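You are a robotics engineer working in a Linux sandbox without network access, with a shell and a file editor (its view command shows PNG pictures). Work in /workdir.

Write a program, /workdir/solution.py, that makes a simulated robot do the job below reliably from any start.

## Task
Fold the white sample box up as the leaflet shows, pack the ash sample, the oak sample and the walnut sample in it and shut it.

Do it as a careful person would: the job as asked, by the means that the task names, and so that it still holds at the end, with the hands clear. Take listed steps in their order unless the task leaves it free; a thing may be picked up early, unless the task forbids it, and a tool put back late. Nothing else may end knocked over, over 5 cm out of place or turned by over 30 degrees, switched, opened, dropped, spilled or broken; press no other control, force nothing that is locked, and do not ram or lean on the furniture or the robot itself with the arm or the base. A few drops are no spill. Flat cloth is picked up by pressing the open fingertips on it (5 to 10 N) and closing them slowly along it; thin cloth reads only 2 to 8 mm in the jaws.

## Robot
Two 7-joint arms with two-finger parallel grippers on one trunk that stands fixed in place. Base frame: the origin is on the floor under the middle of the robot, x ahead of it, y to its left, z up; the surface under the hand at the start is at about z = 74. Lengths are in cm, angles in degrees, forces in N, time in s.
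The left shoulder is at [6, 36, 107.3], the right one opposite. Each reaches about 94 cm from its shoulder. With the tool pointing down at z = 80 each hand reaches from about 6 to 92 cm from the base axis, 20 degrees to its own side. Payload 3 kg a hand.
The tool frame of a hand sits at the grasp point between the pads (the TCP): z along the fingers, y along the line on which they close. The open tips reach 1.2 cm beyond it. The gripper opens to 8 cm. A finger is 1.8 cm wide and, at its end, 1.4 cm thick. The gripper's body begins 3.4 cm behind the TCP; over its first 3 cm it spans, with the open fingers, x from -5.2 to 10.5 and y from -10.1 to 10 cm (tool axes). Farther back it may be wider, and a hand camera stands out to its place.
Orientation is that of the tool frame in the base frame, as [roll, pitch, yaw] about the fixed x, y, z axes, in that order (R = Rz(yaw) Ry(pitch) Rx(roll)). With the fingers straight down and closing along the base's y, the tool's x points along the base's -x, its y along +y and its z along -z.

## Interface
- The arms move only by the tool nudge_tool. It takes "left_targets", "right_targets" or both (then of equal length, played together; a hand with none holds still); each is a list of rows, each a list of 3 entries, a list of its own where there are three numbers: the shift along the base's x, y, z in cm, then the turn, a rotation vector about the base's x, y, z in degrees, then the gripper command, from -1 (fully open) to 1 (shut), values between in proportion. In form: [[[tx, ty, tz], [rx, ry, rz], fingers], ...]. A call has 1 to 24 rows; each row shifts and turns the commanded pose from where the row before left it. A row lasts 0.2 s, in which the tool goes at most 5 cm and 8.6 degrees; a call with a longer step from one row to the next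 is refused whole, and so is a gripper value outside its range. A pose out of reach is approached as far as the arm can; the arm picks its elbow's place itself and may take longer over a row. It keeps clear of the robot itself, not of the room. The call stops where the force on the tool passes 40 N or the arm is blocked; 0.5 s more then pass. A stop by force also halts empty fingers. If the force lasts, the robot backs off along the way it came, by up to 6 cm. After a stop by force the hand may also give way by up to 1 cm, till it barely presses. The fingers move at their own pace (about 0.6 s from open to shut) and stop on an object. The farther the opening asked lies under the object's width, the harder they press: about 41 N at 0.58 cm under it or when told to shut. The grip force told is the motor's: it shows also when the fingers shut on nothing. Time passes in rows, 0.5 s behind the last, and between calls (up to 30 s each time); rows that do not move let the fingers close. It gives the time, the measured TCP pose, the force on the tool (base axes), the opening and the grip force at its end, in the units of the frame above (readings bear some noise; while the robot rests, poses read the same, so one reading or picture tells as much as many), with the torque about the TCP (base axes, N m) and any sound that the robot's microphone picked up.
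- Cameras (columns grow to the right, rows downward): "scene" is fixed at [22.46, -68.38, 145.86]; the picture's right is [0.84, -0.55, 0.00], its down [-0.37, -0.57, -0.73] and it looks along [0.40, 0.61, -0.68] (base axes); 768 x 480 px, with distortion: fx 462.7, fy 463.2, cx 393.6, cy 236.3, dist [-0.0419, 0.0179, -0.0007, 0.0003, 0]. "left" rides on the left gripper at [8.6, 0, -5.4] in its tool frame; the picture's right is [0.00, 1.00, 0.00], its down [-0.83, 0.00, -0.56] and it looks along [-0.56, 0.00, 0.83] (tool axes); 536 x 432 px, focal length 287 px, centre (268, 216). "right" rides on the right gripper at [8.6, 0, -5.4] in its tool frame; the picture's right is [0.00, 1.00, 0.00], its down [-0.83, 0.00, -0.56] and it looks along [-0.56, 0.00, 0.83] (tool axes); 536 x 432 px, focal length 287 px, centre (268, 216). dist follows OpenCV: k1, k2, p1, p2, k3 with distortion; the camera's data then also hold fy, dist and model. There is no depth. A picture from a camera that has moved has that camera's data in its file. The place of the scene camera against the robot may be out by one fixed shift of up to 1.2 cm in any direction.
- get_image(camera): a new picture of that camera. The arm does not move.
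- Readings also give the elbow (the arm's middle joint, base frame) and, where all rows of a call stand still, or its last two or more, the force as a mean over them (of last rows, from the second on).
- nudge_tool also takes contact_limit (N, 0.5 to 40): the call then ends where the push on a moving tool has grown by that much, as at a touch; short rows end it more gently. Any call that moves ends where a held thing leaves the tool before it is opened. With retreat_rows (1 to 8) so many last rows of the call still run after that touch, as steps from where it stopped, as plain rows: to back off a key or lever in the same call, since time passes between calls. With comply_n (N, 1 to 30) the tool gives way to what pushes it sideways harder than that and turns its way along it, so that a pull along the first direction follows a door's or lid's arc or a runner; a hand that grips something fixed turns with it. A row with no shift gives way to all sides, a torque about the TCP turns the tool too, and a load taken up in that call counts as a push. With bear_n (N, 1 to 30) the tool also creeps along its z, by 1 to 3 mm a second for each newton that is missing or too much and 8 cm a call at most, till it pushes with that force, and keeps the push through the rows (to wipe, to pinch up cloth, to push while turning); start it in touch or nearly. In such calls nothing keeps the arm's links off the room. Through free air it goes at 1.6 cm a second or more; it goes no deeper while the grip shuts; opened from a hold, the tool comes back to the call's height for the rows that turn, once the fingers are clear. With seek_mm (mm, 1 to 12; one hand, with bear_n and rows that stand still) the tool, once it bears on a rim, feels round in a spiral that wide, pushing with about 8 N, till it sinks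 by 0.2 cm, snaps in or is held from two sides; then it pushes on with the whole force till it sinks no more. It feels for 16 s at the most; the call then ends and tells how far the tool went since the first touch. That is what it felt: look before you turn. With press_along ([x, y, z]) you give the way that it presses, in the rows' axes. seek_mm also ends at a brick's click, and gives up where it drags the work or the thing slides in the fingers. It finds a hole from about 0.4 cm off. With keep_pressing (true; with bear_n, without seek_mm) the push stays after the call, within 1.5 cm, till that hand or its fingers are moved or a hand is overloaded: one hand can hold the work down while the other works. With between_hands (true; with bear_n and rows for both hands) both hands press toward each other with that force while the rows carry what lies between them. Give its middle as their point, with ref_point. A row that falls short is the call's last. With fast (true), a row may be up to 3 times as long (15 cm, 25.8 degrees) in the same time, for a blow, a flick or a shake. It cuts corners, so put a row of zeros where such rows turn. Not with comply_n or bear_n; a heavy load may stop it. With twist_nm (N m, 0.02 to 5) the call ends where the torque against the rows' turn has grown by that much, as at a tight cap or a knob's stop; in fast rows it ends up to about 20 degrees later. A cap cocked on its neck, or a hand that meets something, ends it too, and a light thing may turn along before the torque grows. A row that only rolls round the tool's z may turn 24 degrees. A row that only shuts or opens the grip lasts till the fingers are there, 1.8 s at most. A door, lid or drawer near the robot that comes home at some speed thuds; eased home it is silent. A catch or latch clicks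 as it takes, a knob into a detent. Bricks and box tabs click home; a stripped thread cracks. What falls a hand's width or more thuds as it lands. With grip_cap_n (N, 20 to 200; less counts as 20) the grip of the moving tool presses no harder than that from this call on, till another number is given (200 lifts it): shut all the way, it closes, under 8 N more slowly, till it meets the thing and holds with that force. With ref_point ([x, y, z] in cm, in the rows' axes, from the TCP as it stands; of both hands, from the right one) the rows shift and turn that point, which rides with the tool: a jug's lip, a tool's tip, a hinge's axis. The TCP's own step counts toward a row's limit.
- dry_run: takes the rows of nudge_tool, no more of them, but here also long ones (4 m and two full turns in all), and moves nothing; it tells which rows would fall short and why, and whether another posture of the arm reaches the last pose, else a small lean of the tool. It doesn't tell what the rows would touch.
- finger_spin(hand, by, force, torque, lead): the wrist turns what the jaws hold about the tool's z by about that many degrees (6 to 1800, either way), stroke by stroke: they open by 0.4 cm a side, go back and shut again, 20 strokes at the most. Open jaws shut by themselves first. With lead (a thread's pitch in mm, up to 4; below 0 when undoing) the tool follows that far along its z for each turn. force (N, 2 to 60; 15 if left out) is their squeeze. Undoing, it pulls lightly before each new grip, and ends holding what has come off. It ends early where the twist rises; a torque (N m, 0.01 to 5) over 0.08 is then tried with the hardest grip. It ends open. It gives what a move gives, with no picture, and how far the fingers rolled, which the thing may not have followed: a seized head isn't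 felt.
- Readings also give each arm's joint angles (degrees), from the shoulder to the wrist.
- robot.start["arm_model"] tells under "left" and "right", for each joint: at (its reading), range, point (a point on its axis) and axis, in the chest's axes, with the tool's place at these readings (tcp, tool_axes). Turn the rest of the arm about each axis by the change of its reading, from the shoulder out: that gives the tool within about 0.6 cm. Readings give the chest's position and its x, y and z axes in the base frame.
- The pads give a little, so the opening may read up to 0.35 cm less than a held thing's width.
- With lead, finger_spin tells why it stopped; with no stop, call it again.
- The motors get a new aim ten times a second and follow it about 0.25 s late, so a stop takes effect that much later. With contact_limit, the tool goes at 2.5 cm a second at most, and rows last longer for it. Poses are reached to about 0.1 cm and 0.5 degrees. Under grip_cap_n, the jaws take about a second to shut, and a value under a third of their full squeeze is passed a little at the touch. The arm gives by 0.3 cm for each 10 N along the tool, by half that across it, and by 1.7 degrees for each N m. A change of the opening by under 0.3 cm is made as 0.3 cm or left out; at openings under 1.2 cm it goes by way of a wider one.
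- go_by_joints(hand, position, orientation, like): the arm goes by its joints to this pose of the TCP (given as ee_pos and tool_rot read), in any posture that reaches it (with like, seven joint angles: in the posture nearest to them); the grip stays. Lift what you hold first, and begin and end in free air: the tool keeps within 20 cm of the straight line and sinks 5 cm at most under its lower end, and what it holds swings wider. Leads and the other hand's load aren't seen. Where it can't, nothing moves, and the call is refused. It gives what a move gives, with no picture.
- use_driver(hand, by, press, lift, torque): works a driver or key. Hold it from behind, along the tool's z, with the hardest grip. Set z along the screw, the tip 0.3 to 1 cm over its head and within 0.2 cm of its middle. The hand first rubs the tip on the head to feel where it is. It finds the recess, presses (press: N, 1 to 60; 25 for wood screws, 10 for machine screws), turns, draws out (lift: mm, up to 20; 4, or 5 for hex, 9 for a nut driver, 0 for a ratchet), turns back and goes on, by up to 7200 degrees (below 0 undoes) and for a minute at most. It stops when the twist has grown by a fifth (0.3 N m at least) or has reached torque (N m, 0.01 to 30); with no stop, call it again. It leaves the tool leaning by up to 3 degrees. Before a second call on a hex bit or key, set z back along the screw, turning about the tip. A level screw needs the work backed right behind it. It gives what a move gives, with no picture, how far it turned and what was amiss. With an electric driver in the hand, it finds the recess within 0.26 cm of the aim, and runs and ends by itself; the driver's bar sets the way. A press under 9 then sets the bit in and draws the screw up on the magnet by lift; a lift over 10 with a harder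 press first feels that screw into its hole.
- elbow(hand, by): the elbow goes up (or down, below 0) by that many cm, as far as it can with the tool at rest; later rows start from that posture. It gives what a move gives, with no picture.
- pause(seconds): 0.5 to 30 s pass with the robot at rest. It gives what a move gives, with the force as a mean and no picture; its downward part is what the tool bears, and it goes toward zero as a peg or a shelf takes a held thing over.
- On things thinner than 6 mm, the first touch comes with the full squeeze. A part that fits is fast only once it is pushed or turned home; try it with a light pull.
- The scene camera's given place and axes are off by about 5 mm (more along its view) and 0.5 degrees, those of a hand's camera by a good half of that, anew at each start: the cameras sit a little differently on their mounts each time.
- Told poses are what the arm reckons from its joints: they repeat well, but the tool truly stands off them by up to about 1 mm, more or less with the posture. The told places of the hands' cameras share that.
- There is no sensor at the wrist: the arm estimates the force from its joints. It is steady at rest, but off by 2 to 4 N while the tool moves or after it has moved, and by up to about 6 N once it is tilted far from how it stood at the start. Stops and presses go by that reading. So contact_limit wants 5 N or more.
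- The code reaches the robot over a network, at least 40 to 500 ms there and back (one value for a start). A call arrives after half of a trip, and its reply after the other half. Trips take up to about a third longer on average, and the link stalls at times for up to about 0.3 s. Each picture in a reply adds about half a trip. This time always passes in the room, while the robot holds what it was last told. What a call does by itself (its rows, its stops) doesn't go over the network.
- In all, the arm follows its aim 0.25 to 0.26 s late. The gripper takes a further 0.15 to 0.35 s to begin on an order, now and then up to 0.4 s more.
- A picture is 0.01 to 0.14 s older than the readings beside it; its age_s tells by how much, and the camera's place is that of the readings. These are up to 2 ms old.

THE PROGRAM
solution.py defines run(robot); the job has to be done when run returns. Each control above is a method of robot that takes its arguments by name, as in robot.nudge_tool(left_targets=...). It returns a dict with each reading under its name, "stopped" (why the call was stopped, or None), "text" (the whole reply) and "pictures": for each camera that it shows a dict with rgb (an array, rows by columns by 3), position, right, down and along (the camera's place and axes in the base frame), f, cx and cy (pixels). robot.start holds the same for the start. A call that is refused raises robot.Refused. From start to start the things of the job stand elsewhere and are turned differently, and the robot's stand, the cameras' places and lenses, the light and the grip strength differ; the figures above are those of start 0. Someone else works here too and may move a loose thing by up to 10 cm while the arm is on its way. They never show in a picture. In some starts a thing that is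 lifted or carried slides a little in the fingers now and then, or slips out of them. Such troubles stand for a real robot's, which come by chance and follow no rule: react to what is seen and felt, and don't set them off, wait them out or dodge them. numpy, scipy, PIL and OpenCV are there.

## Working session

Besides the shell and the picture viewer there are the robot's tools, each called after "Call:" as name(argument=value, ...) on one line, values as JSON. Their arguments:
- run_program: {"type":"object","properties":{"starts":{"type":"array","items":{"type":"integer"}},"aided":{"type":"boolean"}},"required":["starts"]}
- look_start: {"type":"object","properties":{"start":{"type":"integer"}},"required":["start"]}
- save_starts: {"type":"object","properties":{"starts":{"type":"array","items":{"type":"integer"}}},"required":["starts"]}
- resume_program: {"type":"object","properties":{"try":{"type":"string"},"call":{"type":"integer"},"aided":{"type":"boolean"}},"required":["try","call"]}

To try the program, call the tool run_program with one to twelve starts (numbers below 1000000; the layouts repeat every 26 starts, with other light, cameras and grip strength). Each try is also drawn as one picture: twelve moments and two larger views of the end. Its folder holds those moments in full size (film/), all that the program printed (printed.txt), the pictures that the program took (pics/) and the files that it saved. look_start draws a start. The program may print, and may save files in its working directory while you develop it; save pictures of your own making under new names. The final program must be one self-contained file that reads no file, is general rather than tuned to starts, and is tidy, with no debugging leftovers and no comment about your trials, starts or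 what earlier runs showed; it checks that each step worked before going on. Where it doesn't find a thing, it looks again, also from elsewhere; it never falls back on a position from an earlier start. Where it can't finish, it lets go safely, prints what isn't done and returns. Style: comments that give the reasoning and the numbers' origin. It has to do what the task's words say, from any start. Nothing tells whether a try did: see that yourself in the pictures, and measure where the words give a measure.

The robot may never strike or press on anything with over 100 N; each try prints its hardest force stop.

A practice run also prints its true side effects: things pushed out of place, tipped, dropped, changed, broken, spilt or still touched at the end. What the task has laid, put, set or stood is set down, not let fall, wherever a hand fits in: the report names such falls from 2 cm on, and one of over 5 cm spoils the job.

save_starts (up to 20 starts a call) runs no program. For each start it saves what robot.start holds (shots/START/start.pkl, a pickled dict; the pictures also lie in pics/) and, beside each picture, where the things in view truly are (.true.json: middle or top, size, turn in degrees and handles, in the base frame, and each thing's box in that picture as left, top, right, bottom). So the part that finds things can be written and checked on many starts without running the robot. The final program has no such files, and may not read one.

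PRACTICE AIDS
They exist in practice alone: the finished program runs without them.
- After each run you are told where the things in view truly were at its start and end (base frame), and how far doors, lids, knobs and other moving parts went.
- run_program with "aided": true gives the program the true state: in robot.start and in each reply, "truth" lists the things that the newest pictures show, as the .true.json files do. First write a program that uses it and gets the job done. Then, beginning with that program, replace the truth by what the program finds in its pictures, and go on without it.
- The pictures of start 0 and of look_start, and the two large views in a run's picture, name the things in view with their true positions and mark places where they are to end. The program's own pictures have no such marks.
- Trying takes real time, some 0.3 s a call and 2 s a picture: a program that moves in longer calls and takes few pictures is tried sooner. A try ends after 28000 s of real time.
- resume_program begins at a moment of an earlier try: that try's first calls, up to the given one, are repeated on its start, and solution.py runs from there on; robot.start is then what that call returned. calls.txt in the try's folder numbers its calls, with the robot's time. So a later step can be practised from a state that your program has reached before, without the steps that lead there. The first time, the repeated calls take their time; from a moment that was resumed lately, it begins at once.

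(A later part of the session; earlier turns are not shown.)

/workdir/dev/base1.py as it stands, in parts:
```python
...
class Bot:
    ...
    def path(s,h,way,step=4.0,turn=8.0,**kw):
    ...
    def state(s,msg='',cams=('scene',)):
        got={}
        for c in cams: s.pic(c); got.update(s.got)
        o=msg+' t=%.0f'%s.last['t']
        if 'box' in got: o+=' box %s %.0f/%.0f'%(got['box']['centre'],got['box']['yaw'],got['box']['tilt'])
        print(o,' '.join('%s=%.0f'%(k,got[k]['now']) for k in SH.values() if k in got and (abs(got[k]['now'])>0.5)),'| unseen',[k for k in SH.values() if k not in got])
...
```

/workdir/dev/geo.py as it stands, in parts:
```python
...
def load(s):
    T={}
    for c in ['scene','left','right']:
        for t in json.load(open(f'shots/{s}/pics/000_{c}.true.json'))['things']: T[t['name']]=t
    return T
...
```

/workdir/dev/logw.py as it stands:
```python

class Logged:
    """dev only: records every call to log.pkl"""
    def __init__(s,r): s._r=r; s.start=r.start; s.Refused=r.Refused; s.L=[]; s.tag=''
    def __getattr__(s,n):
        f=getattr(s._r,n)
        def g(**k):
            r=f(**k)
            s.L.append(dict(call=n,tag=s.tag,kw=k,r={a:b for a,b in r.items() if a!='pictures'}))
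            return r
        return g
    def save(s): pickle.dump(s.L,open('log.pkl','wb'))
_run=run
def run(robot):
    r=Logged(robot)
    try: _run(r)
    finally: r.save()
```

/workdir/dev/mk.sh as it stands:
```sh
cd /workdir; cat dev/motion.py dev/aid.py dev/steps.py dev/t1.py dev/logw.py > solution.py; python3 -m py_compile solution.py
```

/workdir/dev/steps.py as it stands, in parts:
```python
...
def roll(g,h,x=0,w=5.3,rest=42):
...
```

View /workdir/v/a.png

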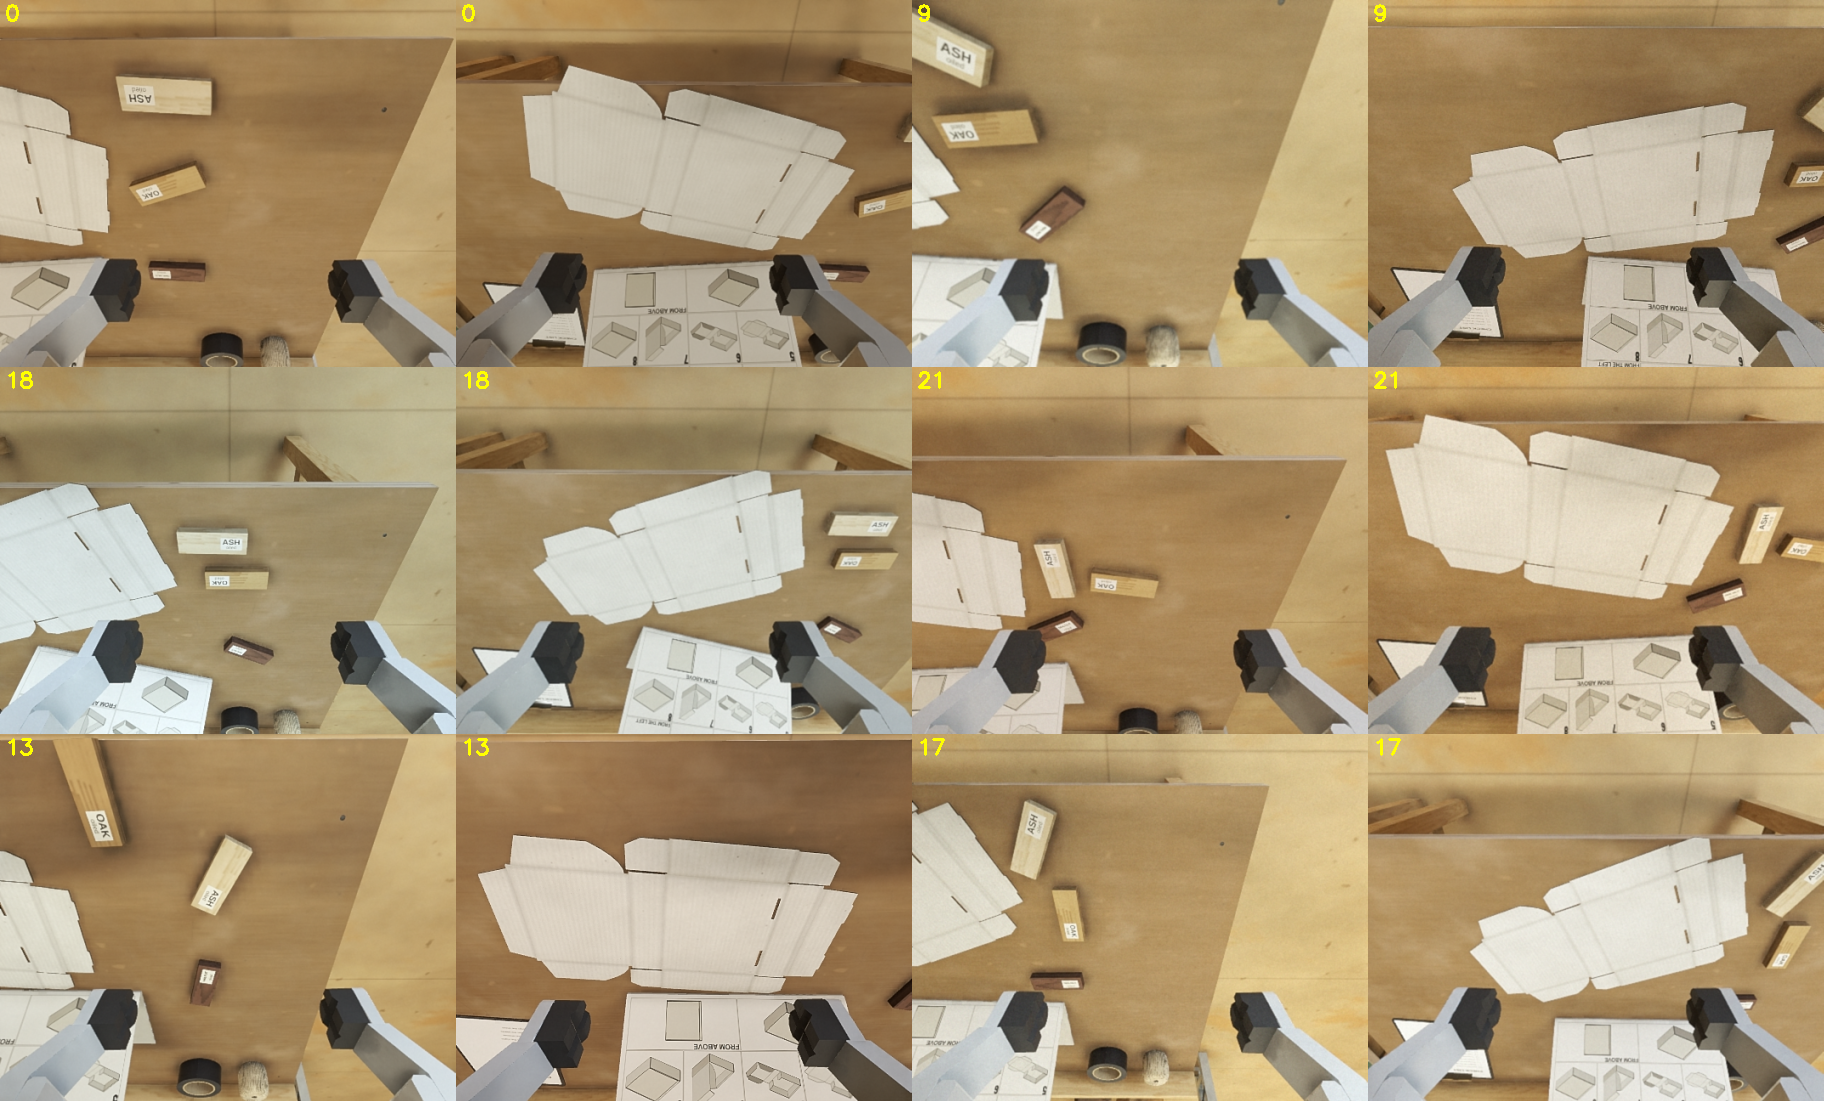

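```bash
cd /workdir && python3 - <<'E'
import cv2,glob,numpy as np
fs=[]
for r in ('020','030','033','036','039'):
    f=sorted(glob.glob(f'runs/{r}*/pics/*left.png')+glob.glob(f'runs/{r}*/pics/*right.png')); print(r,[x.split('/')[-1][:-4] for x in f])
    fs+=[f[i] for i in {'020':[-1],'030':[-1],'033':[0,-1],'036':[-1],'039':[2,3,6,7,8,9,-2]}[r]]
ims=[]
for f in fs:
    im=cv2.resize(cv2.imread(f),None,fx=.85,fy=.85,interpolation=cv2.INTER_AREA); cv2.putText(im,f[5:8]+f.split('/')[-1],(5,20),0,0.6,(0,255,255),2); ims.append(im)
cv2.imwrite('v/a.png',np.vstack([np.hstack(ims[i:i+4]) for i in range(0,len(ims),4)]))
import json
zs=set()
for s in range(26):
    for f in glob.glob(f'/workdir/shots/{s}/pics/*.true.json'):
        for t in json.load(open(f))['things']:
            if t['name']=='white sample box': zs.add(t['centre'][2])
print(zs); print(json.load(open(f))['things'][:3])
E
```

```text
020 ['100_right', '110_right', '126_left', '135_left']
030 ['227_left', '229_left', '231_left', '233_left', '235_left', '237_left', '239_left', '241_left']
033 ['262_right', '272_right', '284_right', '288_right']
036 ['322_right', '334_right', '338_right', '355_right', '358_right', '362_right']
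039 ['336_right', '340_right', '355_right', '361_right', '372_left', '385_left', '398_left', '406_left', '419_left', '430_left', '434_left', '439_left', '443_left', '447_left', '451_left', '455_left', '458_left', '461_left', '465_left', '470_left', '471_right']
{74.1}
[{'name': 'white sample box', 'centre': [65.9, -24.8, 74.1], 'size': [18.3, 17.3, 0.3], 'yaw': 154.0, 'tilt': 0, 'foot_top_z': [74.0, 74.3], 'box': [0, 190, 44, 290]}, {'name': 'ash sample', 'centre': [52.3, 1.1, 74.8], 'size': [11.0, 4.0, 1.7], 'yaw': 73.0, 'tilt': 0, 'foot_top_z': [74.0, 75.7], 'box': [71, 103, 182, 170]}, {'name': 'white sample box inside', 'top': [65.8, -24.9, 74.3], 'size': [15.6, 13.6], 'yaw': 154.0}]
```

View /workdir/v/a.png

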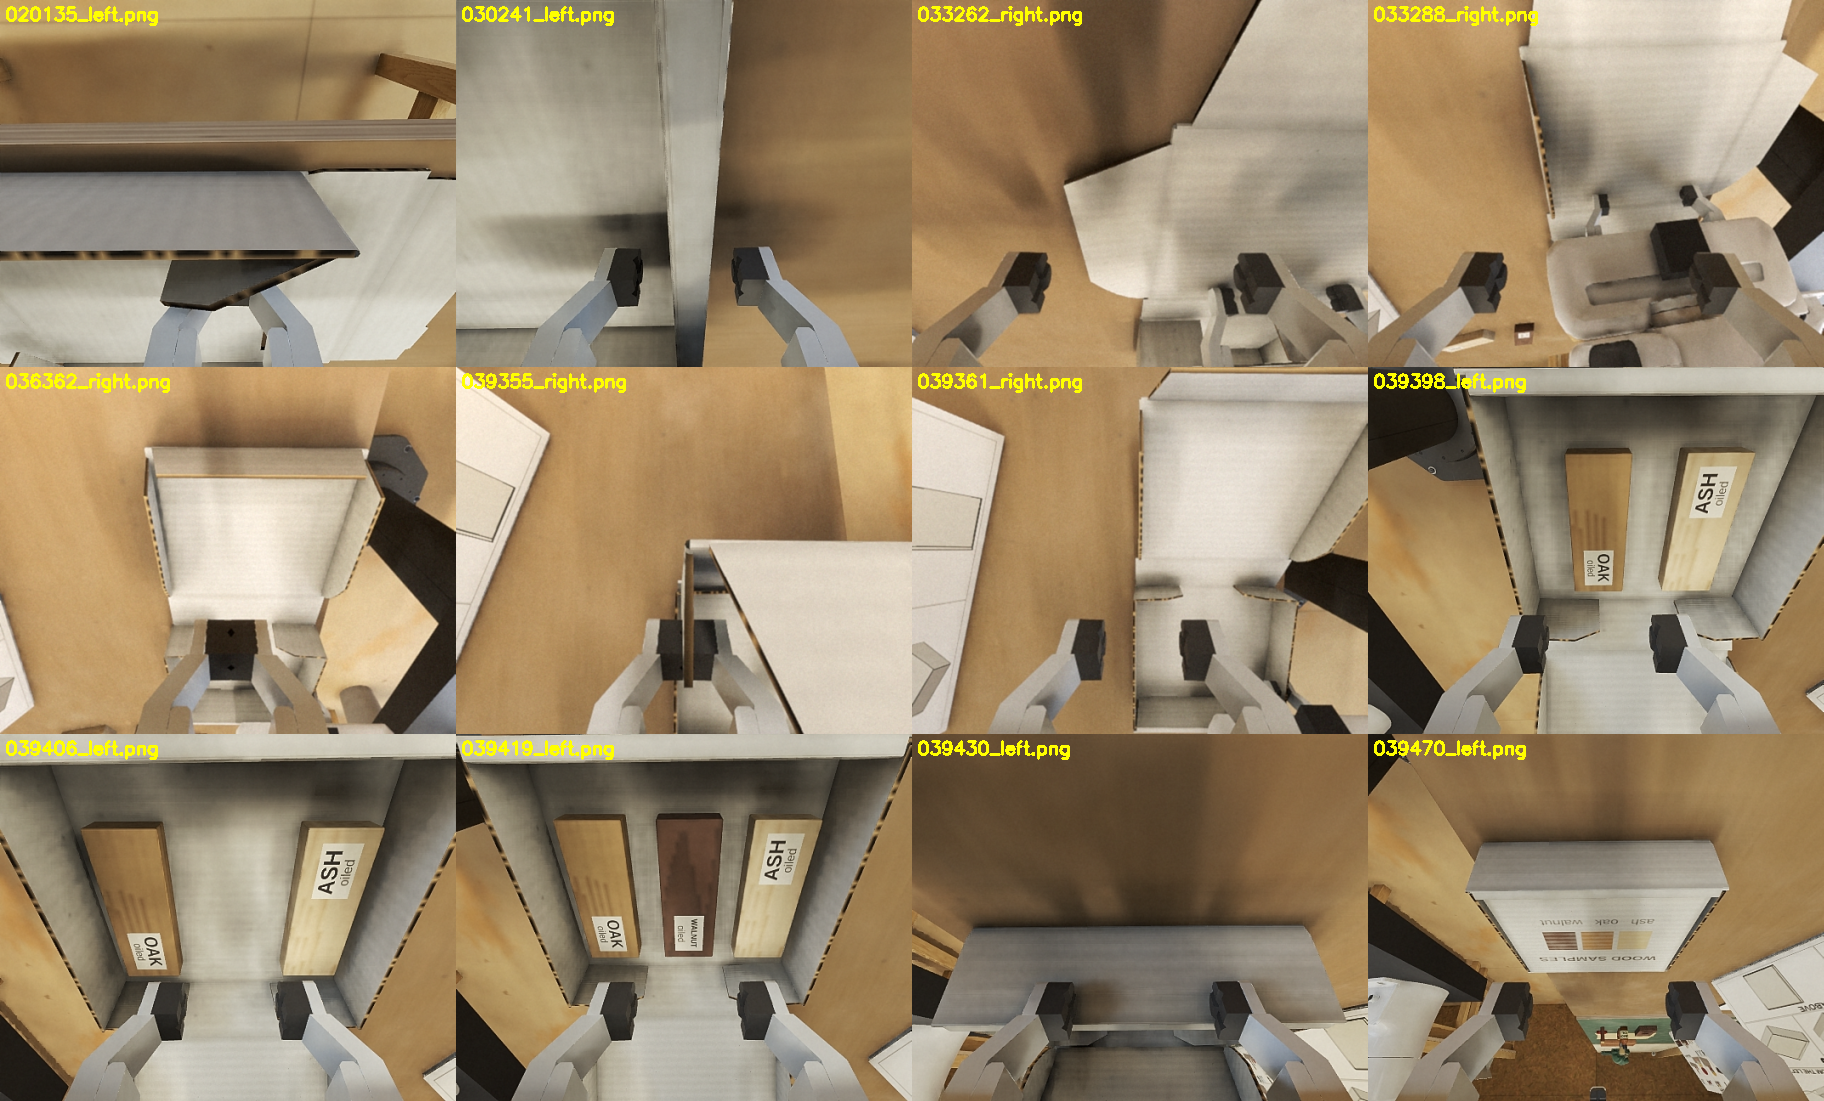

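```bash
cd /workdir && cat > dev/top3.py <<'E'
import cv2,glob,json,numpy as np,sys
def load(f):
    j=json.load(open(f[:-4]+'.json')); return cv2.imread(f),j
def rect(f,x0,x1,y0,y1,k,z=74.0):
    im,j=load(f)
    xs,ys=np.meshgrid(np.arange(x1,x0,-1/k),np.arange(y1,y0,-1/k),indexing='ij')
    P=np.stack([xs,ys,xs*0+z],-1)-j['position']
    c=P@np.array([j['right'],j['down'],j['along']]).T
    u=c[...,0]/c[...,2]; v=c[...,1]/c[...,2]
    if 'dist' in j and j['dist']:
        d=j['dist']; r=u*u+v*v; g=1+d[0]*r+d[1]*r*r; u,v=u*g,v*g
    return cv2.remap(im,(u*j['f']+j['cx']).astype('f4'),(v*j.get('fy',j['f'])+j['cy']).astype('f4'),cv2.INTER_LINEAR)
if __name__=='__main__':
    ims=[]
    for s in map(int,sys.argv[1:]):
        k=4
        a=rect(glob.glob(f'shots/{s}/pics/*left.png')[0],35,105,-60,65,k); b=rect(glob.glob(f'shots/{s}/pics/*right.png')[0],35,105,-60,65,k)
        import pickle; st=pickle.load(open(f'shots/{s}/start.pkl','rb')); m=int((65-(st['left_ee_pos'][1]+st['right_ee_pos'][1])/2)*k)
        im=np.hstack([a[:,:m],b[:,m:]])
        for x in range(40,105,10): cv2.line(im,(0,(105-x)*k),(500,(105-x)*k),(255,0,0),1); cv2.putText(im,str(x),(0,(105-x)*k),0,.35,(255,255,255))
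        for y in range(-60,65,20): cv2.line(im,((65-y)*k,0),((65-y)*k,280),(255,0,0),1); cv2.putText(im,str(y),((65-y)*k,278),0,.35,(255,255,255))
        cv2.putText(im,str(s),(25,20),0,0.7,(0,255,255),2); ims.append(im)
    while len(ims)%4: ims.append(ims[0]*0)
    cv2.imwrite('v/a.png',np.vstack([np.hstack(ims[i:i+4]) for i in range(0,len(ims),4)]))
E
python3 dev/top3.py 0 1 2 3 5 6 7 8 9 11 12 13 14 15 17 18 19 22 23 25
```

```text
(no output)
```

View /workdir/v/a.png

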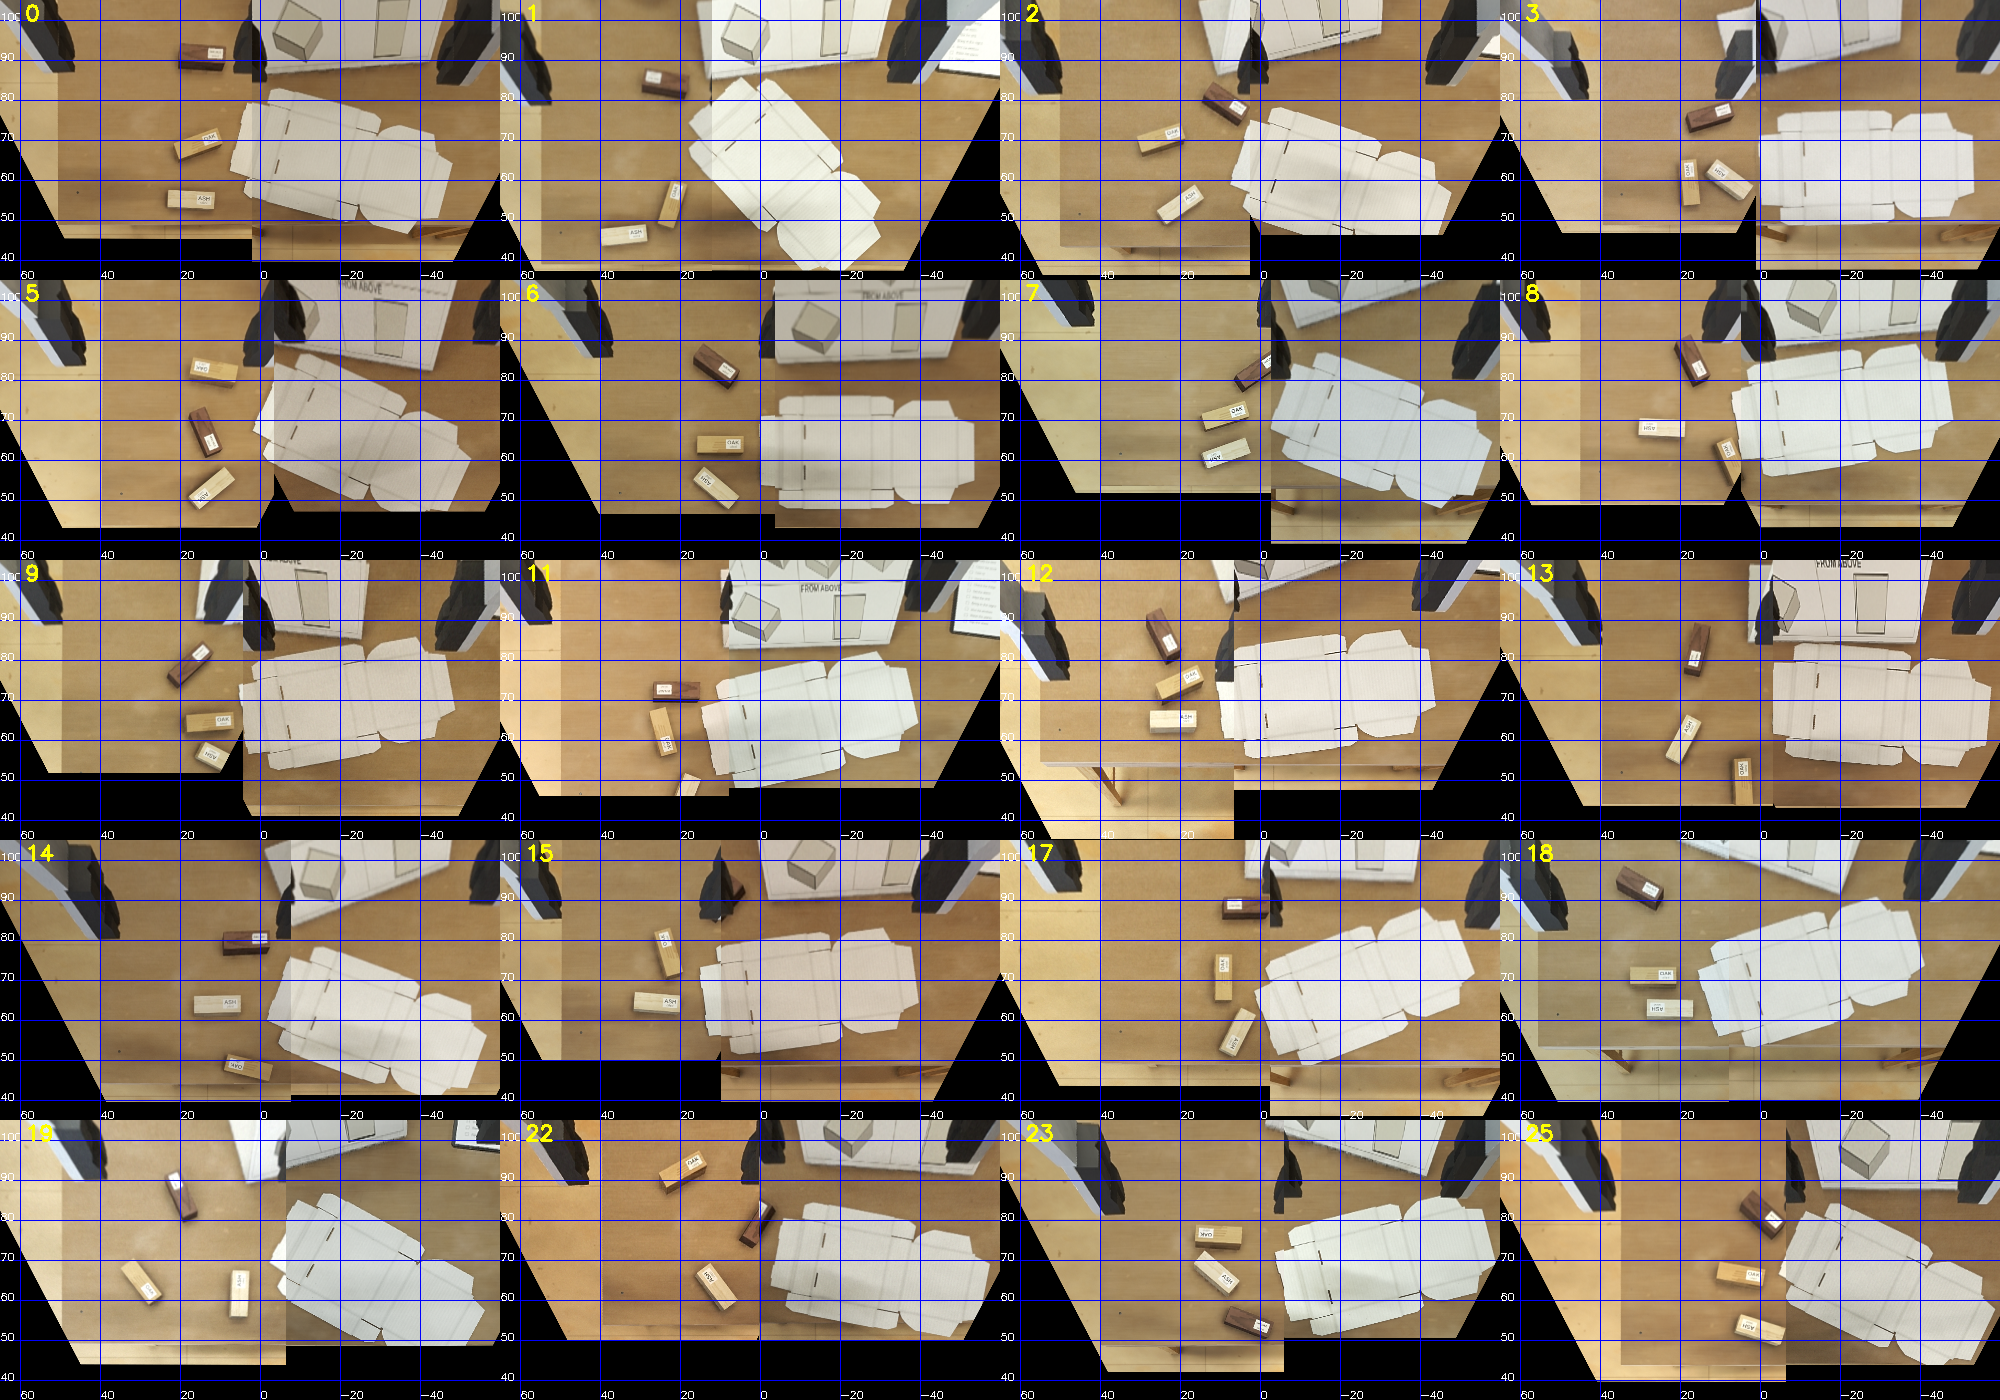

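```bash
cd /workdir
tail -n 32 runs/030_start10/solution.py | head -16; cat dev/kin.py dev/mock.py
```

```text
    for y,z in ((7.0,8.4),(5.5,7.0),(4.3,5.4),(4.3,3.8),(4.3,2.3)):
        h.move(P(y,z),step=0.7,contact_limit=25); g.info(h,'over'); g.look('',('scene','left'))
    for o in (4,3,2):
        h.move(opening=o); g.info(h,'close'); g.look('',('scene','left'))
def run(robot):
    g=Rig(robot,(0,90)); g.look('start'); L,R=g.left,g.right
    R.move(opening=3); away(R,14)
    def st(m):
        g.info(L,m); g.upd(g.call('get_image',camera='left')); print('        ',{k:g.a[k] for k in('FW','WT','IW')},L.read('grasp_force'))
    L.move(L.pose+Z*-1.3,opening=2.3,step=0.3); st('down')
    L.move(opening=0); st('shut')
    p=L.pose
    for a in (4,-4,8,-8,0):
        L.move(Pose(p.p,p.yaw,(0,a)),opening=0); st('tilt %d'%a)
    L.move(opening=4); st('open')

import numpy as np, pickle, math
from scipy.spatial.transform import Rotation as Rot
def rodr(a,t):
    K=np.array([[0,-a[2],a[1]],[a[2],0,-a[0]],[-a[1],a[0],0]]); return np.eye(3)+math.sin(t)*K+(1-math.cos(t))*K@K
class Arm:
    def __init__(s,m,chest=(0,0,107.3)):
        s.q0=np.radians(m['at']); s.lim=np.radians(m['range']); s.pt=np.array(m['point'])+chest
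        s.ax=np.array(m['axis']); s.ax/=np.linalg.norm(s.ax,axis=1)[:,None]
        s.tcp=np.array(m['tcp'])+chest; u,_,v=np.linalg.svd(np.array(m['tool_axes']).T); s.R0=u@v
    def fk(s,q):
        R=np.eye(3); t=np.zeros(3); P=[];Ax=[]
        for i in range(7):
            P.append(R@s.pt[i]+t); Ax.append(R@s.ax[i])
            Ri=rodr(s.ax[i],q[i]-s.q0[i]); t=t+R@(s.pt[i]-Ri@s.pt[i]); R=R@Ri
        return R@s.tcp+t,R@s.R0,np.array(P),np.array(Ax)
    def ik(s,p,R,q,it=40,pull=0.0,qp=None):
        q=q.copy()
        for k in range(it):
            pe,Re,P,Ax=s.fk(q)
            e=np.r_[p-pe,30*Rot.from_matrix(R@Re.T).as_rotvec()]
            if np.abs(e).max()<0.01 and not (pull and k<it-8): break
            J=np.vstack([np.cross(Ax,pe-P).T,30*Ax.T])
            n=np.linalg.norm(e); ee=e*min(1,6/max(n,1e-9))
            Ji=J.T@np.linalg.inv(J@J.T+0.5*np.eye(6)); dq=Ji@ee
            if pull and k<it-8: dq+=pull*(np.eye(7)-Ji@J)@(qp-q)
            q=np.clip(q+dq,s.lim[:,0],s.lim[:,1])
        return q,np.linalg.norm(e)
    def spheres(s,q):
        p,R,P,Ax=s.fk(q); S,U,E,W,F=P[1],P[2],P[3],P[4],P[6]
        n=lambda v:v/np.linalg.norm(v)
        z5=Ax[4]*np.sign(Ax[4]@(W-E)); sg=1 if s.pt[0,1]>0 else -1; y5=sg*Ax[5]; up=-R[:,2]; x6=n((F-W)-up*((F-W)@up))
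        o=[(S+(U-S)*k,6.5) for k in (0.3,0.55,0.8)]+[(E+Ax[3]*k,6.2) for k in (-5,0,5)]
        o+=[(W+z5*a+y5*b,r) for a,b,r in ((-32,0,6),(-26,0,6),(-21,2,5.8),(-16,5,4.6),(-11,7.5,3.6),(-6,8,4),(0,8,5),(0,4,5.2))]
        o+=[(W+x6*a+up*b+y5*c,r) for a,b,c,r in ((0,0,-0.5,4.7),(4.4,1.5,0,4.9),(8.8,3.7,0,4.6),(8.8,-1,0,4.7))]
        o+=[(p+R@np.array(c),r) for c,r in (((0,0,-13),4.6),((0,4*sg,-13),3.2),((0,7.3*sg,-13),3.0))]
        return np.array([np.r_[c,r] for c,r in o])
def hand_spheres(p,R,w):
    o=[((0,y,z),r) for y in np.linspace(-7.6,7.6,7) for z,r in ((-5.7,2.4),(-7.6,3.0))]
    o+=[((-3.7,0,z),1.8) for z in (-5.4,-7)]+[((8.8,0,-5.5),2.2),((5.5,0,-6.5),1.0)]
    for sg in (-1,1): o+=[((0,sg*(w/2+0.7),0.4),0.9),((0,sg*(w/2+0.9),-1),1.05),((0,sg*(w/2+1.3),-2.5),1.35)]
    return np.array([np.r_[p+R@np.array(c),r] for c,r in o])
def gap(a,b):
    d=np.linalg.norm(a[:,None,:3]-b[None,:,:3],axis=2)-a[:,3:]-b[:,3]
    i,j=np.unravel_index(d.argmin(),d.shape); return d[i,j],i,j
def model(start=0):
    d=pickle.load(open(f'/workdir/shots/{start}/start.pkl','rb'))
    return {h:Arm(d['arm_model'][h]) for h in ('left','right')}
def body(arm,q,w):
    p,R,_,_=arm.fk(q); return np.vstack([arm.spheres(q),hand_spheres(p,R,w)])
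NAMES=['upper']*3+['elbow']*3+['fore']*6+['wrist5']*2+['link6']*4+['link7']*3+['hand']*14+['block']*2+['cam']*2+['finger']*6
"""kinematic stand-in: reports reach, joint limits and arm/arm gaps of a program"""
import sys,pickle,runpy,traceback; sys.path.insert(0,'/workdir/dev')
from kin import *
np.set_printoptions(suppress=True,linewidth=200,precision=1)
class Refused(Exception): pass
class Mock:
    Refused=Refused
    def __init__(s,start=10,box=None,log=None):
        s.M=model(start); d=pickle.load(open(f'/workdir/shots/{start}/start.pkl','rb')); s.d=d
        src=d if log is None else log
        s.q={h:np.radians(src[h+'_joint angles']) for h in s.M}; s.w={h:src[h+'_gripper_width'] for h in s.M}
        s.p={h:np.array(src[h+'_ee_pos']) for h in s.M}; s.R={h:Rot.from_euler('xyz',src[h+'_tool_rot'],degrees=True).as_matrix() for h in s.M}
        s.F={h:[0,0,0] for h in s.M}; s.box=box; s.t=0; s.n=0; s.start=dict(d); s.start.update(s.reply()); s.start['truth']=s.truth(); s.quiet=False
    def truth(s): return [dict(name='white sample box',centre=[s.box[0],s.box[1],74.1],yaw=s.box[2]+180,tilt=0)]+[dict(name=n+' sample',centre=c,yaw=y) for n,c,y in (('ash',[82,19.7,74.8],18),('oak',[59,27,74.8],-86),('walnut',[70.5,22.2,74.8],-104))] if s.box else []
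    def reply(s,stopped=None):
        r=dict(stopped=stopped,text='',t=s.t)
        for h in s.M:
            r.update({h+'_ee_pos':list(s.p[h]),h+'_tool_rot':list(Rot.from_matrix(s.R[h]).as_euler('xyz',degrees=True)),h+'_wrist_force':s.F[h],h+'_wrist_torque':[0,0,0],h+'_gripper_width':s.w[h],h+'_grasp_force':0,h+'_joint angles':list(np.degrees(s.q[h]))})
            r[h+'_elbow']=list(s.M[h].fk(s.q[h])[2][3])
        return r
    def get_image(s,camera): s.n+=1; return dict(truth=s.truth(),pictures=s.d['pictures'],text='')
    def pause(s,seconds): s.n+=1; s.t+=seconds; return s.reply()
    def elbow(s,hand,by):
        s.n+=1; h=hand; a=s.M[h]; z=a.fk(s.q[h])[2][3][2]+by; sg=1 if h=='left' else -1
        for k in range(200):
            pe,Re,P,Ax=a.fk(s.q[h]); J=np.vstack([np.cross(Ax,pe-P).T,30*Ax.T]); n=np.linalg.svd(J)[2][-1]
            v=sum(np.cross(Ax[i],P[3]-P[i])*n[i] for i in range(3)); need=z-P[3][2]
            if need*by<=0: break
            d=np.sign(v[2]*by) if abs(v[2])>0.1*np.linalg.norm(v) or by>0 else np.sign(v[1]*sg)
            s.q[h],e=a.ik(s.p[h],s.R[h],s.q[h]+0.02*d*n)
        return s.reply()
    def go_by_joints(s,hand,position,orientation,like):
        s.n+=1; h=hand; a=s.M[h]; p=np.array(position); R=Rot.from_euler('xyz',orientation,degrees=True).as_matrix(); qp=np.radians(like)
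        q,e=a.ik(p,R,qp,it=120,pull=0.2,qp=qp); worst=(99,); dev=0; low=0; q0=s.q[h]; p0=s.p[h]
        for k in np.linspace(0,1,15):
            s.q[h]=q0+k*(q-q0); pe=a.fk(s.q[h])[0]; u=(p-p0); t=np.clip((pe-p0)@u/max(u@u,1e-9),0,1); dev=max(dev,np.linalg.norm(pe-p0-t*u)); low=min(low,pe[2]-min(p[2],p0[2]))
            d,u,v=gap(*[body(s.M[x],s.q[x],s.w[x]) for x in s.M]); worst=min(worst,(d,NAMES[u],NAMES[v]))
        s.p[h]=p; s.R[h]=R; s.t+=3
        if e>0.3 or worst[0]<2.5 or dev>6 or low<-2: print('  MOCK',s.n,s.where(),'swing',h,'err %.1f dev %.1f low %.1f'%(e,dev,low),'gap %.1f %s/%s'%worst,np.degrees(q).round())
        return s.reply()
    def where(s): return '>'.join(f.name+':%d'%f.lineno for f in traceback.extract_stack() if f.filename.endswith('solution.py') and f.name not in('g','call','move','run','bear','swing'))
    def nudge_tool(s,left_targets=None,right_targets=None,**k):
        s.n+=1; T={h:t for h,t in (('left',left_targets),('right',right_targets)) if t}
        n=len(next(iter(T.values()))); assert 1<=n<=24 and all(len(t)==n for t in T.values())
        for h in T: s.F[h]=list(-k['bear_n']*np.array(k['press_along'])) if 'bear_n' in k else [0,0,0]
        worst=(99,); bad={}; stopped=None; low=99
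        for i in range(n):
            for h,t in T.items():
                d,rv,g=t[i]; assert np.linalg.norm(d)<=5.001 and np.linalg.norm(rv)<=8.6 and -1<=g<=1,(d,rv,g)
                s.p[h]=s.p[h]+d; s.R[h]=Rot.from_rotvec(rv,degrees=True).as_matrix()@s.R[h]; s.w[h]=4*(1-g)
                tips=min((s.p[h]+s.R[h]@np.array([0,sg*(s.w[h]/2+1.0),1.2]))[2] for sg in (-1,1))
                if 'contact_limit' in k:
                    if d[2]<-0.05 and tips<74.1 and k['contact_limit']<8.5 and not (k['contact_limit']==8 and d[2]<-0.35): s.p[h][2]+=74.1-tips; stopped='touch'
                    if abs(d[2])<0.01 and k['contact_limit']==6 and (i+1)*np.linalg.norm(d)>0.55: stopped='touch'
                s.q[h],e=s.M[h].ik(s.p[h],s.R[h],s.q[h],it=30)
                if e>0.3: bad[h]='%s unreachable by %.1f q=%s'%(h,e,np.degrees(s.q[h]).round())
                elif np.degrees(s.q[h][3])<35: bad.setdefault(h,'%s nearly stretched q4=%.0f'%(h,np.degrees(s.q[h][3])))
                elif np.degrees(s.q[h][5])<12: bad.setdefault(h,'%s wrist near singular q6=%.0f'%(h,np.degrees(s.q[h][5])))
                hs=hand_spheres(s.p[h],s.R[h],s.w[h])[:18]; low=min(low,(hs[:,2]-hs[:,3]).min()-74)
            d,u,v=gap(*[body(s.M[h],s.q[h],s.w[h]) for h in s.M]); worst=min(worst,(d,NAMES[u],NAMES[v]))
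            s.t+=0.2
            if stopped: break
        s.t+=0.7
        if worst[0]<2.5 or bad or low<0.7:
            where=[f.name+':%d'%f.lineno for f in traceback.extract_stack() if f.filename.endswith('solution.py') and f.name not in('g','call','move','run','bear')]
            print('  MOCK',s.n,'>'.join(where),'gap %.1f %s/%s'%worst if worst[0]<2.5 else '',*bad.values(),'low %.1f'%low if low<0.7 else '')
        return s.reply(stopped)
if __name__=='__main__':
    import os,io,contextlib; os.chdir('/tmp')
    box=tuple(map(float,sys.argv[1].split(',')))
    log=None
    if len(sys.argv)>2:
        import glob; L=pickle.load(open(glob.glob('/workdir/runs/'+sys.argv[2]+'*')[0]+'/log.pkl','rb'))
        log=[l['r'] for l in L[:int(sys.argv[3]) if len(sys.argv)>3 else None] if 'left_ee_pos' in l['r']][-1]
    m=Mock(10,box,log); f=io.StringIO()
    try:
        with contextlib.redirect_stdout(f): runpy.run_path('/workdir/solution.py')['run'](m)
    finally: print('\n'.join(l for l in f.getvalue().split('\n') if 'MOCK' in l)[:5000]); print('mock done',m.n,'calls',round(m.t),'s')
```

```bash
cd /workdir && python3 - <<'E'
import cv2,glob,numpy as np,json,sys
sys.path.insert(0,'dev')
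from top3 import *
# colour statistics of card / table / samples per start
for s in range(0,26,2):
  for c in ('left',):
    f=glob.glob(f'shots/{s}/pics/*{c}.png')[0]; im,j=load(f); T={t['name']:t for t in json.load(open(f[:-4]+'.true.json'))['things']}
    def col(p):
        q=(np.array(p)-j['position'])@np.array([j['right'],j['down'],j['along']]).T; u,v=(q[:2]/q[2]*j['f']+[j['cx'],j['cy']]).astype(int)
        if not(3<u<533 and 3<v<290): return '      -      '
        b,g,r=im[v-1:v+2,u-1:u+2].reshape(-1,3).mean(0); return '%5.2f %5.2f %3d'%(np.log(b/r),np.log(g/r),g)
    b=T.get('white sample box'); 
    if not b: continue
    th=np.radians(b['yaw']-180); p=np.array(b['centre'])+16*np.array([-np.sin(th),np.cos(th),0])
    print(s,'card',col(p),'| table',col([66,34,74]),'|',' | '.join(col(np.array(T[n+' sample']['centre'])+[0,0,.85]) for n in ('ash','oak','walnut') if n+' sample' in T))
E
```

```text
0 card -0.16 -0.05 207 | table -0.70 -0.24 127 | -0.40 -0.12 179 | -0.68 -0.21 155 |       -      
2 card -0.03  0.00 231 | table -0.51 -0.16 151 | -0.24 -0.06 210 | -0.52 -0.14 176 |       -      
4 card -0.12 -0.05 145 | table -0.58 -0.22 110 | -0.23 -0.08 157 | -0.67 -0.22 114 | -0.66 -0.35  64
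6 card -0.11 -0.01 189 | table -0.59 -0.18 131 | -0.28 -0.06 195 | -0.65 -0.18 151 |       -      
8 card -0.05 -0.01 236 | table -0.52 -0.18 152 | -0.22 -0.06 220 | -0.59 -0.18 160 | -0.55 -0.28  97
10 card -0.05 -0.01 219 | table -0.51 -0.16 148 |       -       | -0.56 -0.15 167 | -0.65 -0.33  89
12 card -0.05 -0.00 252 | table -0.56 -0.18 163 | -0.18 -0.04 245 |       -       |       -      
14 card -0.06 -0.02 195 | table -0.61 -0.21 116 | -0.21 -0.06 184 | -0.66 -0.22 123 |       -      
16 card -0.06 -0.01 194 | table -0.51 -0.18 125 | -0.22 -0.06 187 | -0.53 -0.16 156 | -0.46 -0.26  92
18 card  0.04  0.05 226 | table -0.41 -0.11 141 | -0.09  0.00 215 | -0.41 -0.09 171 |       -      
20 card  0.03  0.03 216 | table -0.44 -0.13 143 | -0.21 -0.03 182 | -0.47 -0.11 162 |       -      
22 card -0.16 -0.07 230 | table -0.68 -0.26 130 | -0.45 -0.15 190 |       -       | -0.68 -0.36  88
24 card -0.04  0.00 219 | table -0.57 -0.19 132 | -0.27 -0.06 198 | -0.60 -0.18 154 |       -      
```

```bash
mkdir -p /workdir/src && cd /workdir/src && cat > a_base.py <<'E'
"""Fold the white sample box as its leaflet shows, pack the three wood samples and shut it.

Lengths are in cm, angles in degrees and forces in N. The box frame has its origin on the table under the
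middle of the box's floor. Y points to the front wall, X to the side that lies farther from the robot.
"""
import itertools
import math

import cv2
import numpy as np
from scipy import ndimage, optimize
from scipy.spatial.transform import Rotation

X, Y, Z = np.eye(3)
TABLE = 74.0  # height of the table top, from the task


class Stuck(Exception):
    """A step that could not be done."""


def vec(*parts):
    return np.array(parts, float)


def norm(v):
    return np.linalg.norm(v, axis=-1)


def sind(angle):
    return np.sin(np.radians(angle))


def cosd(angle):
    return np.cos(np.radians(angle))


def wrap(angle, period=360):
    return (angle + period / 2) % period - period / 2


def turning(axis, angles):
    """Rotation matrices about a unit axis, for one angle or an array of them."""
    cross = np.cross(np.eye(3), axis)
    angles = np.asarray(angles, float)[..., None, None]
    return np.eye(3) + sind(angles) * cross + (1 - cosd(angles)) * (cross @ cross)


def arc(out, length, angle):
    """Where the end of a strip is, from its crease, when it has been raised from the direction `out`."""
    return length * (out * cosd(angle) + Z * sind(angle))


def span(half, step):
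    """Values from -half to half."""
    return step * np.arange(-round(half / step), round(half / step) + 1)
E
cat > b_model.py <<'E'


# ---------------------------------------------------------------------------------------------------------
# The things: the box as a tree of hinged panels, and a sample as a block
# ---------------------------------------------------------------------------------------------------------

CARD = 0.3  # thickness of the card; the creases turn about its middle


def both_sides(name, parent, outline):
    """A panel of the far side and its mirror image on the near side."""
    return {f'{side} {name}': (parent.format(side), [(sign * x, y) for x, y in outline])
            for side, sign in (('far', 1), ('near', -1))}


# Each panel's parent and its outline on the flat blank, measured in pictures. An outline begins with the
# two ends of the panel's crease.
PANELS = {
    **both_sides('side', 'floor', [(9.15, -8.32), (9.15, 8.32), (14.1, 8.32), (14.1, -8.32)]),
    **both_sides('back ear', '{} side', [(9.45, -8.32), (13.9, -8.32), (13.9, -12.2), (12.9, -14.2), (9.45, -14.2)]),
    **both_sides('front ear', '{} side', [(9.45, 8.32), (13.9, 8.32), (13.9, 12.2), (12.9, 14.2), (9.45, 14.2)]),
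    'front wall': ('floor', [(-9.3, 8.66), (9.3, 8.66), (9.3, 13.57), (-9.3, 13.57)]),
    'wall top': ('front wall', [(-9.3, 13.57), (9.3, 13.57), (8.95, 14.25), (-8.95, 14.25)]),
    'inner wall': ('wall top', [(-8.95, 14.25), (8.95, 14.25), (8.65, 18.85), (-8.65, 18.85)]),
    'back wall': ('floor', [(-9.3, -8.66), (9.3, -8.66), (9.3, -13.55), (-9.3, -13.55)]),
    'lid': ('back wall', [(-8.68, -13.55), (8.68, -13.55), (8.68, -29.85), (-8.68, -29.85)]),
    **both_sides('wing', 'lid', [(8.68, -29.3), (8.68, -14.4), (10.5, -14.9), (12.1, -16.6), (12.9, -18.9),
                                 (12.9, -27.8)]),
    'flap': ('lid', [(-8.3, -29.85), (8.3, -29.85), (7.15, -34.1), (-7.15, -34.1)]),
}


def edge_points(corners, spacing):
    """Points along the edges of a convex outline, each with the edge's direction and the way inward."""
    points = []
    for a, b in zip(corners, np.roll(corners, -1, 0)):
        along, n = (b - a) / norm(b - a), round(norm(b - a) / spacing)
        inward = corners.mean(0) - a
        inward -= along * (inward @ along)
        points.append([(a + (b - a) * (i + 0.5) / n, along, inward / norm(inward)) for i in range(n)])
    return points


class Shape:
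    """A thing on the table. Its state is x, y, turn and then the angles of its hinges, if it has any."""

    NAMES = ['x', 'y', 'turn']

    def __init__(self, *state):
        self.state = np.zeros(len(self.NAMES))
        self.state[:len(state)] = state

    def __getitem__(self, name):
        return self.state[self.NAMES.index(name)]

    def __setitem__(self, name, value):
        self.state[self.NAMES.index(name)] = value

    @property
    def centre(self):
        return vec(self['x'], self['y'], TABLE)

    @property
    def axes(self):
        return turning(Z, self['turn'])

    def point(self, local):
        return self.centre + np.asarray(local, float) @ self.axes.T

    def local(self, point):
        return (point - self.centre) @ self.axes

    def copy(self):
        return type(self)(*self.state)

    def varied(self, **shifts):
        """All states that the given shifts of single values combine to."""
        grid = np.stack(np.meshgrid(*shifts.values()), -1).reshape(-1, len(shifts))
        states = np.tile(self.state, (len(grid), 1))
        states[:, [self.NAMES.index(name) for name in shifts]] += grid
        return states

    @staticmethod
    def placed(states):
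        """Rotations and shifts that bring the thing's own frame to where the states say."""
        return turning(Z, states[:, 2]), np.c_[states[:, :2], np.full(len(states), TABLE)]


class Box(Shape):
    NAMES = Shape.NAMES + list(PANELS)
    CORNERS = {name: np.c_[outline, np.full(len(outline), CARD / 2)] for name, (_, outline) in PANELS.items()}
    CORNERS['floor'] = np.c_[[(9.15, 8.66), (9.15, -8.66), (-9.15, -8.66), (-9.15, 8.66)], np.full(4, CARD / 2)]

    def frames(self, states):
        """For each panel, what carries it from the flat blank to its place in the room."""
        frames = {'floor': self.placed(states)}
        for i, (name, (parent, _)) in enumerate(PANELS.items()):
            hinge, _, out = edge_points(self.CORNERS[name], 2)[0][0]
            fold = turning(np.cross(out, Z), states[:, 3 + i])
            rotation, shift = frames[parent]
            frames[name] = rotation @ fold, shift + np.einsum('nij,nj->ni', rotation, hinge - fold @ hinge)
        return frames
E
echo
```

```text
(no output)
```

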